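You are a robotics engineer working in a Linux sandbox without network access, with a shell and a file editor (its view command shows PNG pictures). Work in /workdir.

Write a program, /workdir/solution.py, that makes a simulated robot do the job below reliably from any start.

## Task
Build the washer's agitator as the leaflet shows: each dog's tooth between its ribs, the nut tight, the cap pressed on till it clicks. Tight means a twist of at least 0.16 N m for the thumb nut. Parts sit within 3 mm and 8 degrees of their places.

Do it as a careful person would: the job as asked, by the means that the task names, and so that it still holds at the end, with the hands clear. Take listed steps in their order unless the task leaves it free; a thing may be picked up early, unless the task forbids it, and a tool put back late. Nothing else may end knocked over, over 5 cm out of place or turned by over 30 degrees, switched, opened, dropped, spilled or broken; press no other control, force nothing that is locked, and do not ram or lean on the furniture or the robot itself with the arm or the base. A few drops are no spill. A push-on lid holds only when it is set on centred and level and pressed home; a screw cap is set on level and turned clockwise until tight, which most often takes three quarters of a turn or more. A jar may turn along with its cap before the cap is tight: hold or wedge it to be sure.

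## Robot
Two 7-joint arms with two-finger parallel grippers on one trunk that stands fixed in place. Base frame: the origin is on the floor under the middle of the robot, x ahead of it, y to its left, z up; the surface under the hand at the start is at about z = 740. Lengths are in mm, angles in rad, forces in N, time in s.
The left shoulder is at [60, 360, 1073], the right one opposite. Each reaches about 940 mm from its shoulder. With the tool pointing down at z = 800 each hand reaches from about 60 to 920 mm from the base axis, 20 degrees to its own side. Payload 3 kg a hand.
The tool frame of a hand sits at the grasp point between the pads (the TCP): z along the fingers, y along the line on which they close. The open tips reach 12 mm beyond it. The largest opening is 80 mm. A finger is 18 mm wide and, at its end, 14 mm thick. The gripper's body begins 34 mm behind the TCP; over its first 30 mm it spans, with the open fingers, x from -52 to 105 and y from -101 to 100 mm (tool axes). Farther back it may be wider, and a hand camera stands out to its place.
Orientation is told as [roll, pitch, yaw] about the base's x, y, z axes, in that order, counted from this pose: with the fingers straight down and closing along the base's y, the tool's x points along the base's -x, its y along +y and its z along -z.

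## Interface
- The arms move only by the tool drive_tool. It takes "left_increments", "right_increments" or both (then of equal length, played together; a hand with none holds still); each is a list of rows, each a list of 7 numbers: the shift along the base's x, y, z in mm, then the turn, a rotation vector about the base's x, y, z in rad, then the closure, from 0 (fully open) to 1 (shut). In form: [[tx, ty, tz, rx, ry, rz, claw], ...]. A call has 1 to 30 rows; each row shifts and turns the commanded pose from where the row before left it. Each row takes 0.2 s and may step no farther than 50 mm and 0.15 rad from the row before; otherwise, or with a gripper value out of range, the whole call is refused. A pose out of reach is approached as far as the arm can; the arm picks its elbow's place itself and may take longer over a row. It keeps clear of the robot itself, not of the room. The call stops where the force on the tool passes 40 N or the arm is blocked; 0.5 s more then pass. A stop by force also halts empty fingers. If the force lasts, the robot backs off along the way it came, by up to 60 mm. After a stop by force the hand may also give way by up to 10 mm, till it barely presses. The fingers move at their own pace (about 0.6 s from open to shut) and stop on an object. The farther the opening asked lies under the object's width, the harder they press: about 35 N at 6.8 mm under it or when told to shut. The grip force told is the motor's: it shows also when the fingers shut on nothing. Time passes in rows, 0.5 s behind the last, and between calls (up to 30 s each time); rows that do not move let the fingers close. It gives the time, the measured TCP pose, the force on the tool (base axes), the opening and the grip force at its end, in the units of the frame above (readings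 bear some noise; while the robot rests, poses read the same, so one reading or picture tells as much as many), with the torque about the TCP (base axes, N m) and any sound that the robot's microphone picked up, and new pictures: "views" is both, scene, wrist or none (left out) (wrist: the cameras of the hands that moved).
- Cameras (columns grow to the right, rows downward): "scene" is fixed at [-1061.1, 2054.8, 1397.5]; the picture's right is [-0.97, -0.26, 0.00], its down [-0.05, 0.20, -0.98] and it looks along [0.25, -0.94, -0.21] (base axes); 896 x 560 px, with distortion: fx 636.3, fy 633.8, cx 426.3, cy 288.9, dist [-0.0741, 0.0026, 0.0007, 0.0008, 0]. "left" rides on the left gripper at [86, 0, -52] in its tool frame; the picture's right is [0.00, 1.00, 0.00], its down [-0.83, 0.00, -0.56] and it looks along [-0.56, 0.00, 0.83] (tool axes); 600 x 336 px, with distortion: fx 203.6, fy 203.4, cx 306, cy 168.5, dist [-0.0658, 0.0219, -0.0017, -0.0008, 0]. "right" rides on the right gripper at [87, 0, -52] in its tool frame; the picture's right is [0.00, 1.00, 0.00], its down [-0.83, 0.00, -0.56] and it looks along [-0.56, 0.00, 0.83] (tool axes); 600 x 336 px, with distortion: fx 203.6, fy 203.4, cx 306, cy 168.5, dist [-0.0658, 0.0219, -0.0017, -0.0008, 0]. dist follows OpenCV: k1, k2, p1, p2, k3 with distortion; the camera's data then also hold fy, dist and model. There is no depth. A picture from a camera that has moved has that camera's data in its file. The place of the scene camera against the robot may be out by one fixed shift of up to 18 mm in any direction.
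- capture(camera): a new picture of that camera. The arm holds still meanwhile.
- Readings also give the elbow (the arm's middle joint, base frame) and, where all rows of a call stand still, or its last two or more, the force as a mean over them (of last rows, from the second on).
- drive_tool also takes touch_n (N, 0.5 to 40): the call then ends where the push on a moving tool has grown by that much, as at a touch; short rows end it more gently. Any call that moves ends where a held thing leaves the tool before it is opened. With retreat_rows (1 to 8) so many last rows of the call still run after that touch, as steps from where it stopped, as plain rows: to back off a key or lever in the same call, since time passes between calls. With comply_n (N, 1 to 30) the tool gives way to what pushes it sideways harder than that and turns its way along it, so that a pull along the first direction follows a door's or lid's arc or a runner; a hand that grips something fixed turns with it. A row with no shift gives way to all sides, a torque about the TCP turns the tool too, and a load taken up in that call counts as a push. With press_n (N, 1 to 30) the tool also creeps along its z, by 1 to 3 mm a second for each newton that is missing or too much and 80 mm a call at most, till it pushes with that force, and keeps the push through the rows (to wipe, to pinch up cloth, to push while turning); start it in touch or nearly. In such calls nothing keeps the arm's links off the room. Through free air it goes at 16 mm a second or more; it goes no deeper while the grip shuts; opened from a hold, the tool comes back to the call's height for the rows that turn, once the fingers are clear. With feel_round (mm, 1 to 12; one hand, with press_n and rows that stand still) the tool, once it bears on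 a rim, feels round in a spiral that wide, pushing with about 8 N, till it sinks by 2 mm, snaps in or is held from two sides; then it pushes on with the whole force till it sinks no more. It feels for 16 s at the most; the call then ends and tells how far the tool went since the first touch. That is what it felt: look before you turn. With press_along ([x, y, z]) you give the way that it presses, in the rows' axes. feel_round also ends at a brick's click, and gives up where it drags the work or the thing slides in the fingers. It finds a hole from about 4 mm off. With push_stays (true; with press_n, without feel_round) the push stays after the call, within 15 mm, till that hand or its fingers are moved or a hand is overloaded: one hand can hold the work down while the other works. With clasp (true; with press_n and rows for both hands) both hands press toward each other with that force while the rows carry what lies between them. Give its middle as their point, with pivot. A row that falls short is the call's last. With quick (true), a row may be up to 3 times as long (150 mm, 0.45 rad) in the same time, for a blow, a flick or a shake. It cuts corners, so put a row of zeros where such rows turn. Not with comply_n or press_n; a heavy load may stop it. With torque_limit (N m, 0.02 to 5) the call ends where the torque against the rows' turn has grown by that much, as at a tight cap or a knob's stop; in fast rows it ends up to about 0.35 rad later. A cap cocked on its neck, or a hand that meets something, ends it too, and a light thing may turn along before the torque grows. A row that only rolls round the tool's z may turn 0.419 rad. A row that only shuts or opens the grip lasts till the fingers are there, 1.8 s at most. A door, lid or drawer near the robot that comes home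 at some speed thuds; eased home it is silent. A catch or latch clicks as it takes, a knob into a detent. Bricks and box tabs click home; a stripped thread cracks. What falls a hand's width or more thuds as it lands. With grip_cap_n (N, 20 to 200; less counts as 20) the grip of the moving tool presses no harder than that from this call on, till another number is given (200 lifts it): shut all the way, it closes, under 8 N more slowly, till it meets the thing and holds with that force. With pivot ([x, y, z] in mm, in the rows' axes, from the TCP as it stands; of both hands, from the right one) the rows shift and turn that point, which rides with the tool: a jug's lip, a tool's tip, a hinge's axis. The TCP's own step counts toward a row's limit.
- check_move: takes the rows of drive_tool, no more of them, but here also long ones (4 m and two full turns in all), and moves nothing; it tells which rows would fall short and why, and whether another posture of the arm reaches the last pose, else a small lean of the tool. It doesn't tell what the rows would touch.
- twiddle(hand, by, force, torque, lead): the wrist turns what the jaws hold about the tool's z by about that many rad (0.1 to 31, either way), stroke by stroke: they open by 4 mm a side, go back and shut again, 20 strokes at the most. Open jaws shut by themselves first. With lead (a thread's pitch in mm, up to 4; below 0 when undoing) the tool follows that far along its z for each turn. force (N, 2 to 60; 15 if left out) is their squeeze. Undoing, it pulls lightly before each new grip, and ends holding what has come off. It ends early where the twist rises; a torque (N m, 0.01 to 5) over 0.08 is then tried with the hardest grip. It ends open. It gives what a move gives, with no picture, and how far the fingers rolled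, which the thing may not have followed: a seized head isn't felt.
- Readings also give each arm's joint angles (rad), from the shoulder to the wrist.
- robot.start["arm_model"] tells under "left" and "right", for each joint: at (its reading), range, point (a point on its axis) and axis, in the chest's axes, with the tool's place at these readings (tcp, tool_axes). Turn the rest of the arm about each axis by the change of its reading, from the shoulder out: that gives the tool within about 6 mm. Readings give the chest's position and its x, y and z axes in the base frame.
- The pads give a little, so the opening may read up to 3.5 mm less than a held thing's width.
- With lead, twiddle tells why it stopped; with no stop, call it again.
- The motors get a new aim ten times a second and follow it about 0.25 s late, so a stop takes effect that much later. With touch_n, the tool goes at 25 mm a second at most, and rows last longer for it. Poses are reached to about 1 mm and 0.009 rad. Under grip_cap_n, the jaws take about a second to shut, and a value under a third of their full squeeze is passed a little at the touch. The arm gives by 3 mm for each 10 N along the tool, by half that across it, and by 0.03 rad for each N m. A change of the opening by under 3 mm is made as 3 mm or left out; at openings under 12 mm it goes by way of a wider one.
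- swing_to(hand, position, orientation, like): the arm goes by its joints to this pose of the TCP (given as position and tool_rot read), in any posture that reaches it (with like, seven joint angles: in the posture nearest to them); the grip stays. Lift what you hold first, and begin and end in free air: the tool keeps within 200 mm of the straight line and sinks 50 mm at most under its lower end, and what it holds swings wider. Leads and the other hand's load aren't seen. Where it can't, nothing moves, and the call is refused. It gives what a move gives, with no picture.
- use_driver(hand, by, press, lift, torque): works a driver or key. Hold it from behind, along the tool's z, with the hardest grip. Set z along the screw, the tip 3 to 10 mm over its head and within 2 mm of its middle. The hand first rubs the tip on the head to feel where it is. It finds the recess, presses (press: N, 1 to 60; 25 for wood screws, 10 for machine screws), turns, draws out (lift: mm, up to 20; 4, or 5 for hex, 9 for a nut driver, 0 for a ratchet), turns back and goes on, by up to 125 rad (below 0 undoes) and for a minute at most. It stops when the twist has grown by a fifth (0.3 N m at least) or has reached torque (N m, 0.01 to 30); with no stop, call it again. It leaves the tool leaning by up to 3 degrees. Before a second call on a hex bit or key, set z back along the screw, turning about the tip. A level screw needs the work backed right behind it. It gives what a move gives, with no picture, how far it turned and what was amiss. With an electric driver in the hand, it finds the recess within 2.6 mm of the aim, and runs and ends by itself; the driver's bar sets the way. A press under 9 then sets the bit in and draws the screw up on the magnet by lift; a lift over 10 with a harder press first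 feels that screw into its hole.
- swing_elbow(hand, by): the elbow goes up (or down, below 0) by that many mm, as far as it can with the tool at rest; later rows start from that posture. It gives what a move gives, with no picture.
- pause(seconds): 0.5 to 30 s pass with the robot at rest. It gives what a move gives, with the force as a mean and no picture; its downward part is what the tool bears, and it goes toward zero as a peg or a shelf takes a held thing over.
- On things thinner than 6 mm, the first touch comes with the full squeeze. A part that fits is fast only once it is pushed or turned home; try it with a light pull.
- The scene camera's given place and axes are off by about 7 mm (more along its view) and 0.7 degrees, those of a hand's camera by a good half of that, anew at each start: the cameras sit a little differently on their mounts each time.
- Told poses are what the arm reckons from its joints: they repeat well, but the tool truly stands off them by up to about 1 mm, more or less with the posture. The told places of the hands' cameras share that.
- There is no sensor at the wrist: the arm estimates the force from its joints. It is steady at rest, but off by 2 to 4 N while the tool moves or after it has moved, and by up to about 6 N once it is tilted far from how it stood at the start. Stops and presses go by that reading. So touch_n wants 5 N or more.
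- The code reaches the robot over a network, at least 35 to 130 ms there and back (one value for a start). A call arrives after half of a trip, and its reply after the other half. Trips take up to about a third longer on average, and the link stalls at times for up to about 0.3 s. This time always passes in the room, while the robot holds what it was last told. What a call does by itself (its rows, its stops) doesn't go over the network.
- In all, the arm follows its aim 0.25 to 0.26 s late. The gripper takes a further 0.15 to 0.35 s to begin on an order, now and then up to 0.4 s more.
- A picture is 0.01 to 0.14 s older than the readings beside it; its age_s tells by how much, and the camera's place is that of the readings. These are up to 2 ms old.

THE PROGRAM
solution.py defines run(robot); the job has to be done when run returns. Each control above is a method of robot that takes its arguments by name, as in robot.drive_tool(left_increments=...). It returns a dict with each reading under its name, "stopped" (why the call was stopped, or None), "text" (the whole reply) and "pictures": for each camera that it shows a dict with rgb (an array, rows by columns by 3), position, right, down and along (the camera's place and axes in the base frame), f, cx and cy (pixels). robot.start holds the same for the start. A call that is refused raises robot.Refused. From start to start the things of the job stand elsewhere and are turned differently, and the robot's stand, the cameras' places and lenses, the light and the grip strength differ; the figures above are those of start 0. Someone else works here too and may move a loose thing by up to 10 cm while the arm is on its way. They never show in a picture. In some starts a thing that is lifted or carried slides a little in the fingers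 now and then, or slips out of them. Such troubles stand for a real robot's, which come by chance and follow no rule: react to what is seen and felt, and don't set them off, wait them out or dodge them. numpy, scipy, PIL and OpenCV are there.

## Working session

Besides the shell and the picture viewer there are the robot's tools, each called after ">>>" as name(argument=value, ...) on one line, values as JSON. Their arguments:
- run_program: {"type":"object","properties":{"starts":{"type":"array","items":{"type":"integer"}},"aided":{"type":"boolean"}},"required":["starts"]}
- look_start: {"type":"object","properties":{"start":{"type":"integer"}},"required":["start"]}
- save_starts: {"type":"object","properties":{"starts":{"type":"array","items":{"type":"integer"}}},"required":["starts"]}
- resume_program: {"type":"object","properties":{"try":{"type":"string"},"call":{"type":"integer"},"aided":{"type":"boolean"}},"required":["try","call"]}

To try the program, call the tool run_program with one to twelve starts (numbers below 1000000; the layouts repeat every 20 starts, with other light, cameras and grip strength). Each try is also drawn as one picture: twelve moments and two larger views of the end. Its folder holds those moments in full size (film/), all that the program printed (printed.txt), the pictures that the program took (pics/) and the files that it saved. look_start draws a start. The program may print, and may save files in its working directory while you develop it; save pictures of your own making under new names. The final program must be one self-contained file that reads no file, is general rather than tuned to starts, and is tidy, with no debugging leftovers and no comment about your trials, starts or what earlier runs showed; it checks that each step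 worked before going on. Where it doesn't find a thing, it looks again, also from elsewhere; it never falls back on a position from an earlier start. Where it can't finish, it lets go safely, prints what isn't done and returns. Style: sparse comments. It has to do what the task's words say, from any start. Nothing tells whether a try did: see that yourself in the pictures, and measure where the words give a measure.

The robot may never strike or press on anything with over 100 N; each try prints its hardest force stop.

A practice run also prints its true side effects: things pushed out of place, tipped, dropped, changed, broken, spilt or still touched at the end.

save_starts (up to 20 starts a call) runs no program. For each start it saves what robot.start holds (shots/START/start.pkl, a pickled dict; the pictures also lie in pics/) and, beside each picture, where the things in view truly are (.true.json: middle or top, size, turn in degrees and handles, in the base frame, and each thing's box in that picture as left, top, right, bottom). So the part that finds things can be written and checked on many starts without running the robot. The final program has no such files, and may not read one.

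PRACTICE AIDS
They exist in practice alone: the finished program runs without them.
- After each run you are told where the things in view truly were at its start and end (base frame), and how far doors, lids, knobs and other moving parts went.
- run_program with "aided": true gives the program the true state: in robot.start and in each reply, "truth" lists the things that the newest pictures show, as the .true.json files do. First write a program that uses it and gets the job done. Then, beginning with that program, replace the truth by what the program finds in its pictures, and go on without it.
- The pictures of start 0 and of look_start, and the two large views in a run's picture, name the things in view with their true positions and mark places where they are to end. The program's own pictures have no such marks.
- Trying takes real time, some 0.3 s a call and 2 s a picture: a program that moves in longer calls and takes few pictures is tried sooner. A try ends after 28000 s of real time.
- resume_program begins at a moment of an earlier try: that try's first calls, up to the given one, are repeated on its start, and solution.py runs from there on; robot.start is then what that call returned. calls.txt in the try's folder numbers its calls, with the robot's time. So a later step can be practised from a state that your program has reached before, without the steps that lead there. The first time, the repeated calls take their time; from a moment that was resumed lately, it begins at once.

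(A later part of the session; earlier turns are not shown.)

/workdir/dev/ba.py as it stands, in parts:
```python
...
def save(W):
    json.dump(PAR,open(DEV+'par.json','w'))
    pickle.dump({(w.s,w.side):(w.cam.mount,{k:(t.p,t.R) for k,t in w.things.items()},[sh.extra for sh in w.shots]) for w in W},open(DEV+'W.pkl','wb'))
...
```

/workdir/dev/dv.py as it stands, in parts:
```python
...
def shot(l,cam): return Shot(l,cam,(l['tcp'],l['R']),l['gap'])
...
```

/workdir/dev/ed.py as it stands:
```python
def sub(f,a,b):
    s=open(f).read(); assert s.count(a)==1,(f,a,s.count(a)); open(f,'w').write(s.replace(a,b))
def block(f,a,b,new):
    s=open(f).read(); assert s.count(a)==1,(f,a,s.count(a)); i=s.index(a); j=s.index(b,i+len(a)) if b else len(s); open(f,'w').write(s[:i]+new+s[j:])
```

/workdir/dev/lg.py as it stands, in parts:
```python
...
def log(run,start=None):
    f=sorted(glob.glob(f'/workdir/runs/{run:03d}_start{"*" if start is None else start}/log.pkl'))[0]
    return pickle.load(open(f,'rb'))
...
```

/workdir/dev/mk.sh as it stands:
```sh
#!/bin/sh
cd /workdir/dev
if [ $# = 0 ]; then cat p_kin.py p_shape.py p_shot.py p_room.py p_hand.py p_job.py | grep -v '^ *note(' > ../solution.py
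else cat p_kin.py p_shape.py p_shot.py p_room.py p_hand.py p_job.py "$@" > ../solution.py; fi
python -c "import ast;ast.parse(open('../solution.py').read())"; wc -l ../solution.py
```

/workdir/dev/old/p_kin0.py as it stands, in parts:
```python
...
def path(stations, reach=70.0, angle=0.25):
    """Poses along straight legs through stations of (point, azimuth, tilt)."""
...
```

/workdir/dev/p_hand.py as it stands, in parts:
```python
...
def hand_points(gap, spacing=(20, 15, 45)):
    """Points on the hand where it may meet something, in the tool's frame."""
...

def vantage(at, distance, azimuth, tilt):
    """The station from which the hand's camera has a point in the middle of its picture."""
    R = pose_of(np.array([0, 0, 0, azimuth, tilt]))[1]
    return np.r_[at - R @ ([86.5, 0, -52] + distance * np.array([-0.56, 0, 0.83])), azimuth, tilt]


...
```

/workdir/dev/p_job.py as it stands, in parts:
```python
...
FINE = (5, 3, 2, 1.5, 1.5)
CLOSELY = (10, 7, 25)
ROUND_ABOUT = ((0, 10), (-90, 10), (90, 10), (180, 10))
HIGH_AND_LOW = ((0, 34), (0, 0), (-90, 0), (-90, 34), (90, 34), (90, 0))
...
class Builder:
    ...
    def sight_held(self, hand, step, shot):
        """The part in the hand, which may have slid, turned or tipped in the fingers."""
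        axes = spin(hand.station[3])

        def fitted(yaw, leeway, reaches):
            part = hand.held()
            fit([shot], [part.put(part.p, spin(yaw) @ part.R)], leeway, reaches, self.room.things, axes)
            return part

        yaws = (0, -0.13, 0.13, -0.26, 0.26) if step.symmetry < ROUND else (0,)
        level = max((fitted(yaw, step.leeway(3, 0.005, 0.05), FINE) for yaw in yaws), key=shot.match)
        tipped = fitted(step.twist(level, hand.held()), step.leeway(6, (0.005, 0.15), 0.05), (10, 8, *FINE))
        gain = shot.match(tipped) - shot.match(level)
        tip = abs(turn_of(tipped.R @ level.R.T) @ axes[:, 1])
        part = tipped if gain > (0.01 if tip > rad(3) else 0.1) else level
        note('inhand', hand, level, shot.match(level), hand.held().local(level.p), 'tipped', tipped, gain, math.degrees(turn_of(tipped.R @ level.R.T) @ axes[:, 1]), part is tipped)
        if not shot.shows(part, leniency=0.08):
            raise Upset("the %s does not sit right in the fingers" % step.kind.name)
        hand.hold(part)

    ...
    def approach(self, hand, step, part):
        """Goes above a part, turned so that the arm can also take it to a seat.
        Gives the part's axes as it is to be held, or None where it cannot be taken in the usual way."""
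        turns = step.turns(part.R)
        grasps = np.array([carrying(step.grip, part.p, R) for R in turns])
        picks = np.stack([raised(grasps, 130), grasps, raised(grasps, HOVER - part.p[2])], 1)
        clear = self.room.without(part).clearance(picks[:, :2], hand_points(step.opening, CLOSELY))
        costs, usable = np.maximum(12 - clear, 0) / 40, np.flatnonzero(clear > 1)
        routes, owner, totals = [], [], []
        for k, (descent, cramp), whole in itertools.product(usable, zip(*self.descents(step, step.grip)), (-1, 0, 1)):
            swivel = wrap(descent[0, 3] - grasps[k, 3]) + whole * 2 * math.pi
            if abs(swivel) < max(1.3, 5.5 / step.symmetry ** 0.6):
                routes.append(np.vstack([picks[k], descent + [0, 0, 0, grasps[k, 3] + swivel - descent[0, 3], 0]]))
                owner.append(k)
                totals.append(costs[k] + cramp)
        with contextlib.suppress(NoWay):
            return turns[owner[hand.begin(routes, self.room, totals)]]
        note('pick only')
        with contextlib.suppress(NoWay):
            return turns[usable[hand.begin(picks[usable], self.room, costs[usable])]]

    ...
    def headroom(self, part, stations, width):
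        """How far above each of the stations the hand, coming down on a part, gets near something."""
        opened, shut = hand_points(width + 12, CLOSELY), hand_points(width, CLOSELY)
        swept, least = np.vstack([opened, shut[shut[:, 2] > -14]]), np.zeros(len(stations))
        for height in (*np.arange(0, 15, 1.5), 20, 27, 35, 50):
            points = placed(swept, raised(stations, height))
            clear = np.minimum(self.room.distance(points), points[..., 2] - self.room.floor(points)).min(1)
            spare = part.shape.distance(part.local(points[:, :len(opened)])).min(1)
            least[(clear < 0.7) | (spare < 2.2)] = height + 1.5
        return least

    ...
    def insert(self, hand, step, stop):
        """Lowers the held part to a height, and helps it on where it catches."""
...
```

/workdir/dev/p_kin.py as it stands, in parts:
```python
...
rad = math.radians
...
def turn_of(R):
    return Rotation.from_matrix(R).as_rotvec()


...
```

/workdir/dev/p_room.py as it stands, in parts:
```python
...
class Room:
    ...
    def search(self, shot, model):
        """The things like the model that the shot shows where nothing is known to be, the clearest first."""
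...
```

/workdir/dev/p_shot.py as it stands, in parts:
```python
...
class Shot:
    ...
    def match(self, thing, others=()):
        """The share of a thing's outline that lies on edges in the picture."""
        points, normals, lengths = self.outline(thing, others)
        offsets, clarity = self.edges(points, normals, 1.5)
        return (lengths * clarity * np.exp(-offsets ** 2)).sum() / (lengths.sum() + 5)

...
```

>>> run_program(starts=[22,11,15,6], aided=true)

```text
start 22: the program ran to its end; ended at 730 s after 353 calls; force stops 0; side effects: none; picture: runs/034_start22/film.png
truly, at the start (base frame, mm): agitator base middle [517.0, 76.0, 841.0], turned 72.0 degrees; thrust ring middle [579.0, 362.0, 748.0], turned -93.0 degrees; ratchet cam middle [574.0, 467.0, 753.0], turned -93.0 degrees; ratchet dog middle [410.0, 462.0, 753.0], turned -83.0 degrees; ratchet dog middle [405.0, 384.0, 753.0], turned -108.0 degrees; ratchet dog middle [480.0, 456.0, 753.0], turned -101.0 degrees; ratchet dog middle [475.0, 384.0, 753.0], turned -73.0 degrees; spiral auger middle [575.0, -230.0, 796.0], turned -84.0 degrees; bronze bearing middle [432.0, -171.0, 748.0], turned -84.0 degrees; thumb nut middle [415.0, -240.0, 751.0], turned -84.0 degrees; agitator cap middle [453.0, -312.0, 767.0], turned -84.0 degrees; blue auger tray middle [515.0, -237.0, 746.0], turned -84.0 degrees; blue ratchet tray middle [497.0, 426.0, 746.0], turned -93.0 degrees; agitator leaflet middle [831.0, 142.0, 873.0], turned -81.0 degrees
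truly, at the end (base frame, mm): agitator base middle [517.0, 76.0, 841.0], turned 73.0 degrees; spiral auger middle [517.0, 76.0, 868.0], turned -71.0 degrees; bronze bearing middle [517.0, 76.0, 924.0], turned -71.0 degrees; thumb nut middle [517.0, 76.0, 936.0], turned -68.0 degrees; agitator cap middle [517.0, 76.0, 935.0], turned -63.0 degrees
cpu 80

start 11: the program ran to its end; ended at 1075 s after 525 calls; force stops 0; side effects: none; picture: runs/034_start11/film.png
truly, at the start (base frame, mm): agitator base middle [585.0, 84.0, 841.0], turned -8.0 degrees; thrust ring middle [645.0, 355.0, 748.0], turned -90.0 degrees; ratchet cam middle [634.0, 459.0, 753.0], turned -90.0 degrees; ratchet dog middle [470.0, 444.0, 753.0], turned -80.0 degrees; ratchet dog middle [471.0, 367.0, 753.0], turned -105.0 degrees; ratchet dog middle [540.0, 443.0, 753.0], turned -98.0 degrees; ratchet dog middle [540.0, 371.0, 753.0], turned -70.0 degrees; spiral auger middle [625.0, -181.0, 796.0], turned -90.0 degrees; bronze bearing middle [490.0, -104.0, 748.0], turned -90.0 degrees; thumb nut middle [465.0, -171.0, 751.0], turned -90.0 degrees; agitator cap middle [494.0, -248.0, 767.0], turned -90.0 degrees; blue ratchet tray middle [559.0, 414.0, 746.0], turned -90.0 degrees; blue auger tray middle [565.0, -180.0, 746.0], turned -90.0 degrees
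truly, at the end (base frame, mm): agitator base middle [585.0, 85.0, 841.0], turned -8.0 degrees; spiral auger middle [585.0, 85.0, 868.0], turned -99.0 degrees; bronze bearing middle [585.0, 85.0, 924.0], turned -99.0 degrees; thumb nut middle [585.0, 85.0, 936.0], turned -97.0 degrees; agitator cap middle [585.0, 85.0, 935.0], turned 120.0 degrees
cpu 176

start 15: the program ran to its end; ended at 851 s after 452 calls; force stops 0; side effects: none; picture: runs/034_start15/film.png
truly, at the start (base frame, mm): agitator base middle [383.0, -115.0, 841.0], turned -10.0 degrees; thrust ring middle [548.0, 131.0, 748.0], turned -85.0 degrees; ratchet cam middle [529.0, 235.0, 753.0], turned -85.0 degrees; ratchet dog middle [366.0, 207.0, 753.0], turned -75.0 degrees; ratchet dog middle [373.0, 129.0, 753.0], turned -100.0 degrees; ratchet dog middle [436.0, 211.0, 753.0], turned -93.0 degrees; ratchet dog middle [442.0, 139.0, 753.0], turned -65.0 degrees; spiral auger middle [517.0, -419.0, 796.0], turned -80.0 degrees; bronze bearing middle [371.0, -368.0, 748.0], turned -80.0 degrees; thumb nut middle [358.0, -438.0, 751.0], turned -80.0 degrees; agitator cap middle [401.0, -508.0, 767.0], turned -80.0 degrees; blue ratchet tray middle [458.0, 183.0, 746.0], turned -85.0 degrees; blue auger tray middle [458.0, -429.0, 746.0], turned -80.0 degrees; agitator leaflet middle [773.0, -191.0, 873.0], turned -89.0 degrees
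truly, at the end (base frame, mm): agitator base middle [384.0, -116.0, 841.0], turned -10.0 degrees; ratchet cam middle [384.0, -116.0, 837.0], turned 170.0 degrees; ratchet dog middle [406.0, -138.0, 843.0], turned -55.0 degrees; ratchet dog middle [405.0, -95.0, 843.0], turned 35.0 degrees; ratchet dog middle [362.0, -138.0, 843.0], turned -146.0 degrees; ratchet dog middle [362.0, -95.0, 843.0], turned 125.0 degrees; spiral auger middle [384.0, -115.0, 868.0], turned -90.0 degrees; bronze bearing middle [384.0, -115.0, 924.0], turned -90.0 degrees
#72 thumb nut does not sit right in the fingers; cpu 98

start 6: the program ran to its end; ended at 860 s after 416 calls; force stops 0; side effects: none; picture: runs/034_start6/film.png
truly, at the start (base frame, mm): agitator base middle [602.0, 46.0, 841.0], turned 97.0 degrees; thrust ring middle [628.0, 304.0, 748.0], turned -90.0 degrees; ratchet cam middle [618.0, 409.0, 753.0], turned -90.0 degrees; ratchet dog middle [454.0, 396.0, 753.0], turned -80.0 degrees; ratchet dog middle [454.0, 318.0, 753.0], turned -105.0 degrees; ratchet dog middle [524.0, 394.0, 753.0], turned -98.0 degrees; ratchet dog middle [524.0, 322.0, 753.0], turned -70.0 degrees; spiral auger middle [637.0, -222.0, 796.0], turned -91.0 degrees; bronze bearing middle [504.0, -144.0, 748.0], turned -91.0 degrees; thumb nut middle [477.0, -210.0, 751.0], turned -91.0 degrees; agitator cap middle [505.0, -287.0, 767.0], turned -91.0 degrees; blue auger tray middle [577.0, -221.0, 746.0], turned -91.0 degrees; blue ratchet tray middle [543.0, 365.0, 746.0], turned -90.0 degrees
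truly, at the end (base frame, mm): agitator base middle [602.0, 47.0, 841.0], turned 96.0 degrees; spiral auger middle [602.0, 47.0, 868.0], turned -85.0 degrees; bronze bearing middle [602.0, 46.0, 924.0], turned -85.0 degrees; thumb nut middle [602.0, 47.0, 936.0], turned -85.0 degrees; agitator cap middle [602.0, 47.0, 935.0], turned 120.0 degrees
cpu 150
```

```bash
cd /workdir; for s in 22 11 15 6; do echo == $s; grep -E "DROP|UPSET|examine|rescue|put_down|no view|grasps|leant" runs/034_start$s/notes.txt | cut -c1-160; done; grep -B4 -A25 "does not sit right" runs/034_start15/notes.txt | grep -v TEXT | cut -c1-250;  tail -5 runs/034_start15/notes.txt | cut -c1-250
```

```text
== 22
621 #63 DROP cap [514.4, 75.7, 993.8]
627 #63 UPSET the cap has slipped out of the fingers
681 #71 examine [500.4 -48.7 767.3] cap err[-0.4 -1.6  0.9  0. ] [ 0. -0.  1.]
== 11
390 #55 DROP bearing [584.7, 83.9, 974.9]
394 #55 UPSET the bearing has slipped out of the fingers
450 #62 DROP thumb nut [533.5, -24.0, 976.4]
454 #62 UPSET the thumb nut has slipped out of the fingers
511 #70 examine [ 491.9 -116.5  755.5] nut err[0.2 0.4 0.5 0. ] [ 0. -0.  1.]
719 #76 DROP cap [584.4, 85.9, 994.1]
724 #76 UPSET the cap has slipped out of the fingers
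770 #84 examine [565.3 -33.  788.1] cap TILT165 mid[ 0.9  0.2 -0.5] [ 0.1  0.2 -1. ]
770 #84 grasps 21
803 #84 rescue [570.2 -34.4 766.6] [-57.9  56. ] 56.40 0.86 0.86
829 #85 put_down r[ 538.3 -179.2  783.9] az509 g55.4 -44.00 -0.50
870 #92 examine [ 492.4 -146.1  773.1] cap TILT180 mid[ 0.6 -0.3  0.6] [ 0.  0. -1.]
870 #92 grasps 60
900 #92 rescue [ 489.6 -145.2  778.6] [126.4  56. ] 56.40 1.09 1.08
919 #93 put_down r[ 549.3 -184.7  772.1] az510 g55.4 -36.00 -0.46
961 #100 examine [ 546.8 -182.2  773.1] cap TILT90 mid[-0.8  0.2  0.8] [0.8 0.5 0. ]
961 #100 grasps 22
972 #100 rescue [ 535.9 -175.3  774.1] [150.  56.] 56.40 0.00 0.00
993 #101 put_down r[ 537.9 -179.6  773.3] az510 g56.1 -32.00 1.73
1035 #108 examine [ 537.3 -182.5  773.1] cap err[ 0.1 -0.3  1.7  0. ] [ 0. -0.  1.]
== 15
380 #54 DROP bearing [383.4, -114.8, 975.3]
384 #54 UPSET the bearing has slipped out of the fingers
428 #61 DROP thumb nut [373.4, -236.1, 975.9]
432 #61 UPSET the thumb nut has slipped out of the fingers
473 #69 examine [ 365.2 -339.8  755.5] nut err[ 0.1 -0.1  0.5  0. ] [ 0. -0.  1.]
504 #72 UPSET the thumb nut does not sit right in the fingers
516 #74 put_down r[ 499.3 -399.8  767.6] az0 g28.9 0.00 9.17
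555 #81 examine [ 499.9 -399.7  755.5] nut err[-0.   0.1  0.2  0. ] [ 0. -0.  1.]
763 #87 DROP cap [367.9, -292.5, 993.7]
767 #87 UPSET the cap has slipped out of the fingers
809 #95 examine [ 359.5 -411.   773.1] cap err[0.6 0.  1.5 0. ] [-0. -0.  1.]
== 6
586 #63 DROP cap [602.2, 49.4, 993.4]
591 #63 UPSET the cap has slipped out of the fingers
647 #71 examine [512.6 -40.5 784.8] cap TILT180 mid[ 0.1  0.2 -0.5] [ 0.  0. -1.]
647 #71 grasps 43
679 #71 rescue [512.  -42.7 773.5] [167.  56.] 56.40 1.10 1.09
700 #72 put_down r[ 570.2 -220.3  773.7] az540 g56.1 -36.00 0.22
742 #79 examine [ 563.6 -222.   773.1] cap TILT90 mid[0.1 0.5 0.5] [ 1. -0.  0.]
742 #79 grasps 22
753 #79 rescue [ 554.1 -219.4  773.6] [179.2  40. ] 56.40 0.03 0.00
775 #80 put_down r[ 558.8 -220.3  777.3] az540 g56.1 -40.00 1.71
818 #87 examine [ 550.2 -222.1  773.1] cap err[-0.1 -0.1  1.3  0. ] [0. 0. 1.]
450 #65 hunt [ 373.4 -235.7  740. ] tray[457. 185.] tray[ 461. -431.] base[ 384. -114.] cap[ 401. -510.] leaf[ 679. -192.]
473 #69 examine [ 365.2 -339.8  755.5] nut err[ 0.1 -0.1  0.5  0. ] [ 0. -0.  1.]
492 #71 pregrasp r[ 363.3 -339.4  781.2] az2 g46.0 nut err[-0.9  0.5  0.   0. ]
504 #72 inhand r[ 381.7 -114.5  977.4] az-10 g28.9 nut TILT1 mid[ 1.4 -1.6  8.4] 0.23 [ 0.4 -0.9 -0.8] tipped nut TILT1 mid[-1.6  0.3  9.8] 0.02 1.21 False
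504 #72 UPSET the thumb nut does not sit right in the fingers
516 #74 put_down r[ 499.3 -399.8  767.6] az0 g28.9 0.00 9.17
533 #77 hunt [ 499.8 -399.8  740. ] tray[457. 185.] tray[ 439. -424.] base[ 382. -114.] cap[ 348. -516.] leaf[ 679. -192.]
555 #81 examine [ 499.9 -399.7  755.5] nut err[-0.   0.1  0.2  0. ] [ 0. -0.  1.]
571 #83 pregrasp r[ 499.  -399.5  780.1] az179 g45.9 nut err[0.3 0.3 0.  0. ]
578 #84 inhand r[ 382.6 -114.7  975.8] az170 g29.5 nut err[0.8 0.5 0.9 0. ] 0.72 [ 0.1 -0.2  1.4] tipped nut err[0.8 0.5 0.9 0. ] 0.00 -0.08 False
578 #84 aim r[ 382.6 -114.7  975.8] az170 g29.5 base err[-0.2 -0.7  0.7  0. ] [ 0.9 -0.9] 0.12
585 #84 push r[ 383.9 -115.5  950.4] az170 g29.5 -0.40
653 #84 twiddle r[ 383.3 -115.3  946.9] az283 g45.6 4.50 None
719 #84 twiddle r[ 383.4 -115.6  943.3] az252 g45.6 0.90 None
744 #84 twiddle r[ 383.5 -115.7  942.9] az345 g46.1 0.50 the twist at the wrist rose to the torque asked for
759 #87 pregrasp r[ 348.6 -514.   798.1] az330 g76.1 cap err[-0.4  0.9  0.   0. ]
763 #87 DROP cap [367.9, -292.5, 993.7]
767 #87 UPSET the cap has slipped out of the fingers
785 #91 hunt [ 367.4 -292.4  740. ] tray[457. 185.] tray[ 440. -425.] base[ 384. -115.] leaf[ 679. -192.]
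809 #95 examine [ 359.5 -411.   773.1] cap err[0.6 0.  1.5 0. ] [-0. -0.  1.]
827 #97 pregrasp r[ 357.5 -411.2  798.3] az298 g76.1 cap err[0.4 0.4 0.  0. ]
834 #98 inhand r[ 383.8 -114.7  993.5] az290 g55.7 cap err[0.2 0.2 2.3 0. ] 0.62 [0.1 0.4 1.8] tipped cap err[ 1.1 -2.   1.9  0. ] 0.06 -6.40 True
834 #98 aim r[ 383.8 -114.7  993.5] az290 g55.7 base err[-0.5  0.4  0.7 -0.2] [-0.9 -1.7] 0.05
839 #98 push r[ 383.3 -117.3  946.9] az290 g55.7 1.28
842 #98 click r[ 383.3 -115.   943.9] az290 g55.7 1
834 #98 inhand r[ 383.8 -114.7  993.5] az290 g55.7 cap err[0.2 0.2 2.3 0. ] 0.62 [0.1 0.4 1.8] tipped cap err[ 1.1 -2.   1.9  0. ] 0.06 -6.40 True
834 #98 aim r[ 383.8 -114.7  993.5] az290 g55.7 base err[-0.5  0.4  0.7 -0.2] [-0.9 -1.7] 0.05
839 #98 push r[ 383.3 -117.3  946.9] az290 g55.7 1.28
842 #98 TEXT ['heard: snap']
842 #98 click r[ 383.3 -115.   943.9] az290 g55.7 1
```

View /workdir/runs/034_start15/film.png

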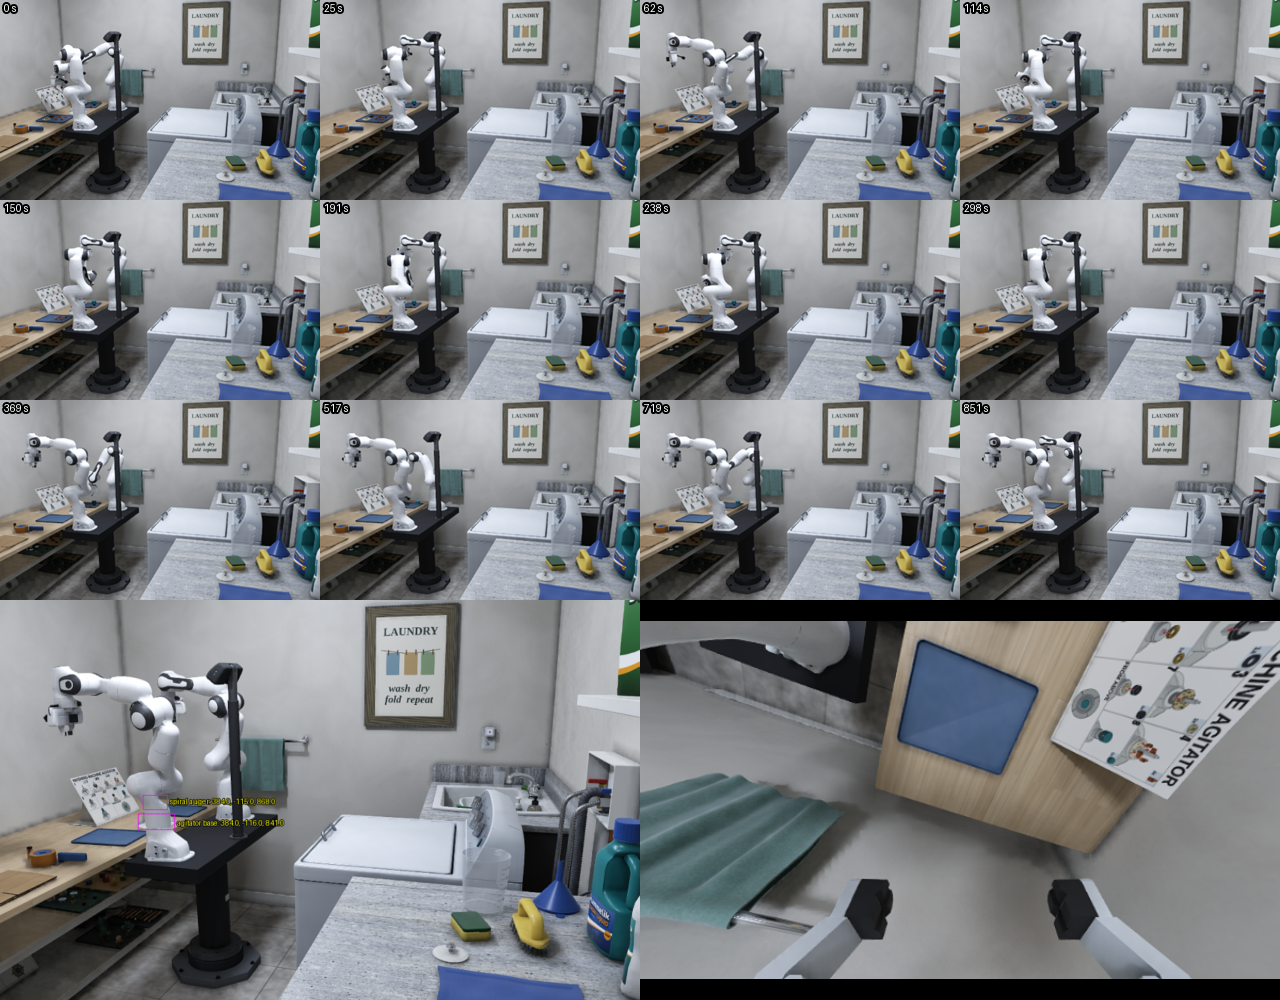

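```bash
cd /workdir/dev; export OMP_NUM_THREADS=1 OPENBLAS_NUM_THREADS=1; cat > /tmp/v.py <<'E'
import sys; sys.path.insert(0,'/workdir/dev')
from lg import *
from PIL import Image
L=log(34,15)
ims=[L[i]['rgb'] for i in (70,71,72,73)]
Image.fromarray(np.vstack([np.hstack(ims[:2]),np.hstack(ims[2:])])).save('/tmp/a.png')
for i in range(69,77): print(i,L[i]['t'],L[i]['tcp'],[(t['name'][-9:],t['centre'],t['yaw'],t['tilt']) for t in L[i]['truth'] if any(k in t['name'] for k in('auger tray','cap','nut'))])
E
python /tmp/v.py; grep -A8 "^492 " ../runs/034_start15/notes.txt | cut -c1-250
```

```text
69 472.8 [ 392.3 -338.1  920.7] [('thumb nut', [365.0, -340.0, 751.0], -82.0, 0), ('tator cap', [401.0, -508.0, 767.0], -80.0, 0), ('uger tray', [458.0, -429.0, 746.0], -80.0, 0)]
70 484.5 [ 364.6 -338.   887. ] [('thumb nut', [365.0, -340.0, 751.0], -82.0, 0), ('tator cap', [401.0, -508.0, 767.0], -80.0, 0), ('uger tray', [458.0, -429.0, 746.0], -80.0, 0)]
71 488.7 [ 364.8 -340.   793.3] [('thumb nut', [365.0, -340.0, 751.0], -82.0, 0), ('tator cap', [401.0, -508.0, 767.0], -80.0, 0), ('uger tray', [458.0, -429.0, 746.0], -80.0, 0)]
72 503.6 [ 381.7 -114.5  977.4] [('thumb nut', [381.0, -114.0, 961.0], -86.0, 1), ('tator cap', [349.0, -515.0, 767.0], -94.0, 0), ('uger tray', [439.0, -423.0, 746.0], -89.0, 0)]
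73 507.4 [ 425.1 -114.1 1099.2] [('thumb nut', [416.0, -114.0, 1086.0], -77.0, 34), ('tator cap', [349.0, -515.0, 767.0], -94.0, 0)]
74 512.5 [ 498.4 -400.   868.5] [('thumb nut', [498.0, -400.0, 853.0], -75.0, 1), ('tator cap', [349.0, -515.0, 767.0], -94.0, 0), ('uger tray', [439.0, -423.0, 746.0], -89.0, 0)]
75 522.9 [ 480.2 -399.7  992.1] [('thumb nut', [499.0, -400.0, 751.0], -75.0, 0), ('tator cap', [349.0, -515.0, 767.0], -94.0, 0), ('uger tray', [439.0, -423.0, 746.0], -89.0, 0)]
76 527.1 [ 499.4 -380.4  991.8] [('thumb nut', [499.0, -400.0, 751.0], -75.0, 0), ('tator cap', [349.0, -515.0, 767.0], -94.0, 0), ('uger tray', [439.0, -423.0, 746.0], -89.0, 0)]
492 #71 pregrasp r[ 363.3 -339.4  781.2] az2 g46.0 nut err[-0.9  0.5  0.   0. ]
504 #72 inhand r[ 381.7 -114.5  977.4] az-10 g28.9 nut TILT1 mid[ 1.4 -1.6  8.4] 0.23 [ 0.4 -0.9 -0.8] tipped nut TILT1 mid[-1.6  0.3  9.8] 0.02 1.21 False
504 #72 UPSET the thumb nut does not sit right in the fingers
516 #74 put_down r[ 499.3 -399.8  767.6] az0 g28.9 0.00 9.17
533 #77 hunt [ 499.8 -399.8  740. ] tray[457. 185.] tray[ 439. -424.] base[ 382. -114.] cap[ 348. -516.] leaf[ 679. -192.]
555 #81 examine [ 499.9 -399.7  755.5] nut err[-0.   0.1  0.2  0. ] [ 0. -0.  1.]
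571 #83 pregrasp r[ 499.  -399.5  780.1] az179 g45.9 nut err[0.3 0.3 0.  0. ]
578 #84 inhand r[ 382.6 -114.7  975.8] az170 g29.5 nut err[0.8 0.5 0.9 0. ] 0.72 [ 0.1 -0.2  1.4] tipped nut err[0.8 0.5 0.9 0. ] 0.00 -0.08 False
578 #84 aim r[ 382.6 -114.7  975.8] az170 g29.5 base err[-0.2 -0.7  0.7  0. ] [ 0.9 -0.9] 0.12
```

View /tmp/a.png

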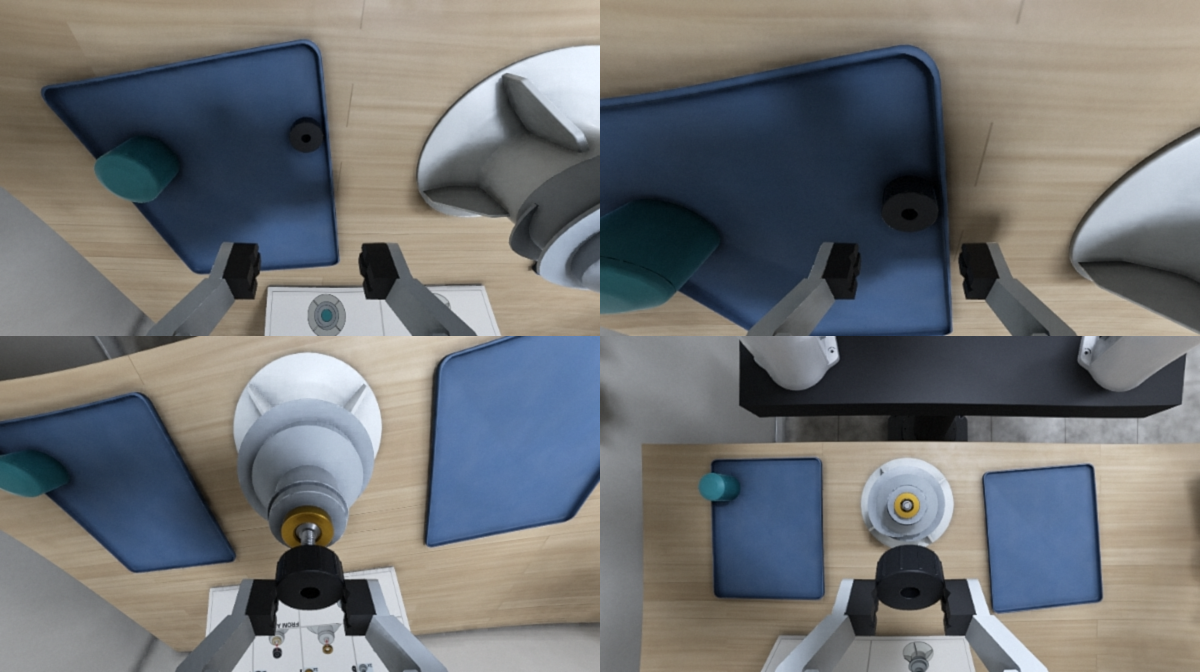

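```bash
cd /workdir/dev; export OMP_NUM_THREADS=1 OPENBLAS_NUM_THREADS=1; python - <<'E'
from ed import *
f='p_hand.py'
sub(f,'''def vantage(''','''def grasp_points(opening, width):
    """Points, closely spaced, on the open hand and on its fingers shut to a width."""
    opened, shut = (hand_points(gap, (10, 7, 25)) for gap in (opening, width))
    return opened, np.vstack([opened, shut[shut[:, 2] > -14]])


def vantage(''')
f='p_job.py'
sub(f,'CLOSELY = (10, 7, 25)\n','')
sub(f,'hand_points(step.opening, CLOSELY))','grasp_points(step.opening, step.width)[1])')
sub(f,'''        opened, shut = hand_points(width + 12, CLOSELY), hand_points(width, CLOSELY)
        swept, least = np.vstack([opened, shut[shut[:, 2] > -14]]), np.zeros(len(stations))
''','''        opened, swept = grasp_points(width + 12, width)
        least = np.zeros(len(stations))
''')
sub('p_hand.py','"""Points, closely spaced, on the open hand and on its fingers shut to a width."""','"""Closely spaced points on the open hand; and those together with ones on the fingers shut to a width."""')
E
cat > t38.py <<'E'
import glob,re,collections,sys
import numpy as np
R=collections.defaultdict(list)
for f in sorted(glob.glob('/workdir/runs/03*/notes.txt')+glob.glob('/workdir/runs/029*/notes.txt')):
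    for l in open(f):
        if ' inhand ' not in l: continue
        w=l.split(); kind=re.search(r'g[\d.]+ (\w+)',l)[1]
        R[kind].append((f.split('/')[-2],w[1],float(w[-3]),float(w[-2]),w[-1]=='True',float(re.search(r'(\d\.\d\d) \[',l)[1])))
for k,v in R.items():
    print(k,len(v),'level match',np.percentile([a[5] for a in v if not a[0].startswith('032')],[0,10,50]).round(2))
    print('   other',[(a[0].replace('_start',':'),a[1],a[2],a[3],a[5]) for a in v if a[4] and not a[0].startswith('032')])
    print('   032',[(a[2],a[3],a[5]) for a in v if a[0].startswith('032') and k not in('dog','ring','cam')])
E
python t38.py
```

```text
ring 36 level match [0.81 0.83 0.94]
   other []
   032 []
cam 37 level match [0.65 0.71 0.8 ]
   other [('029:35', '#21', 0.15, 0.12, 0.66)]
   032 []
dog 142 level match [0.44 0.67 0.77]
   other [('029:24', '#32', 0.1, 2.39, 0.68), ('029:36', '#26', 0.11, 3.32, 0.66), ('029:36', '#38', 0.13, 2.48, 0.67), ('030:43', '#26', 0.09, -3.45, 0.67), ('031:13', '#26', 0.11, 2.53, 0.73), ('031:13', '#44', 0.22, 9.8, 0.57), ('031:19', '#35', 0.24, -5.36, 0.6), ('031:2', '#56', 0.15, -3.31, 0.72), ('031:3', '#38', 0.41, 1.07, 0.44), ('031:3', '#44', 0.17, 3.33, 0.54), ('033:3', '#84', 0.26, 1.02, 0.47), ('034:11', '#38', 0.15, 1.75, 0.59), ('034:15', '#44', 0.1, 2.32, 0.64)]
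   032 []
auger 35 level match [0.58 0.61 0.66]
   other []
   032 [(0.48, 6.9, 0.22), (0.3, -5.68, 0.37), (0.33, -4.62, 0.38), (0.33, -4.03, 0.4)]
bearing 33 level match [0.58 0.62 0.66]
   other []
   032 [(0.17, -7.63, 0.37), (0.34, -4.89, 0.18), (0.16, 6.39, 0.51), (0.32, 8.96, 0.36)]
nut 35 level match [0.23 0.65 0.7 ]
   other []
   032 [(0.15, -4.5, 0.69), (0.39, 5.68, 0.43), (0.38, 4.65, 0.43), (0.47, -7.85, 0.35)]
cap 35 level match [0.62 0.68 0.77]
   other [('030:20', '#74', 0.04, -4.92, 0.75), ('030:34', '#64', 0.07, -3.37, 0.73), ('030:37', '#96', 0.03, -3.15, 0.68), ('030:41', '#64', 0.15, -2.78, 0.73), ('031:1', '#87', 0.04, -5.41, 0.67), ('031:2', '#96', 0.02, -3.16, 0.73), ('033:1', '#74', 0.05, -4.4, 0.66), ('034:11', '#111', 0.16, -3.31, 0.75), ('034:15', '#98', 0.06, -6.4, 0.62), ('034:22', '#74', 0.12, -2.71, 0.74)]
   032 [(0.02, 1.22, 0.74), (0.09, 3.36, 0.67), (0.17, 5.9, 0.63), (0.15, 5.75, 0.67)]
```

```bash
cd /workdir/dev; export OMP_NUM_THREADS=1 OPENBLAS_NUM_THREADS=1; cat t35.py | cut -c1-260
```

```text
from lg import *
import collections
D=collections.defaultdict(list)
for f in sorted(glob.glob('/workdir/runs/0%s_start*/log.pkl'%sys.argv[1])):
    L=pickle.load(open(f,'rb'))
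    for i,l in enumerate(L):
        if l['grip'] and l['grip'][0] in('dog','cam') and 975<l['tcp'][2]<995:
            b,h=builder(l); sh=restore(l)[0]; step=[s for s in STEPS if s.kind is h.grip.kind][0]; y0=h.held().yaw
            try: b.sight_held(h,step,sh)
            except Upset: print('upset',f,i); continue
            e=error(h.held(),l['truth']); D[step.kind.name].append(e)
            if abs(e[3])>2 or abs(wrap(h.held().yaw-y0))>rad(4): print(f.split('/')[-2],i,step.kind.name,e.round(1),'turned %.1f'%math.degrees(wrap(h.held().yaw-y0)),sh.match(h.held()).round(2))
for k in D: a=np.array(D[k]); print(k,len(a),a.mean(0),a.std(0),abs(a).max(0))
```

```bash
cd /workdir/dev; python - <<'E'
from ed import *
f='p_job.py'
sub(f,'''        gain = shot.match(tipped) - shot.match(level)
        tip = abs(turn_of(tipped.R @ level.R.T) @ axes[:, 1])
        part = tipped if gain > (0.01 if tip > rad(3) else 0.1) else level
''','''        part = tipped if shot.match(tipped) > shot.match(level) + 0.08 else level
''')
sub(f,"'tipped', tipped, gain, ","'tipped', tipped, shot.match(tipped) - shot.match(level), ")
E
./mk.sh d_wrap.py
```

```text
1576 ../solution.py
```

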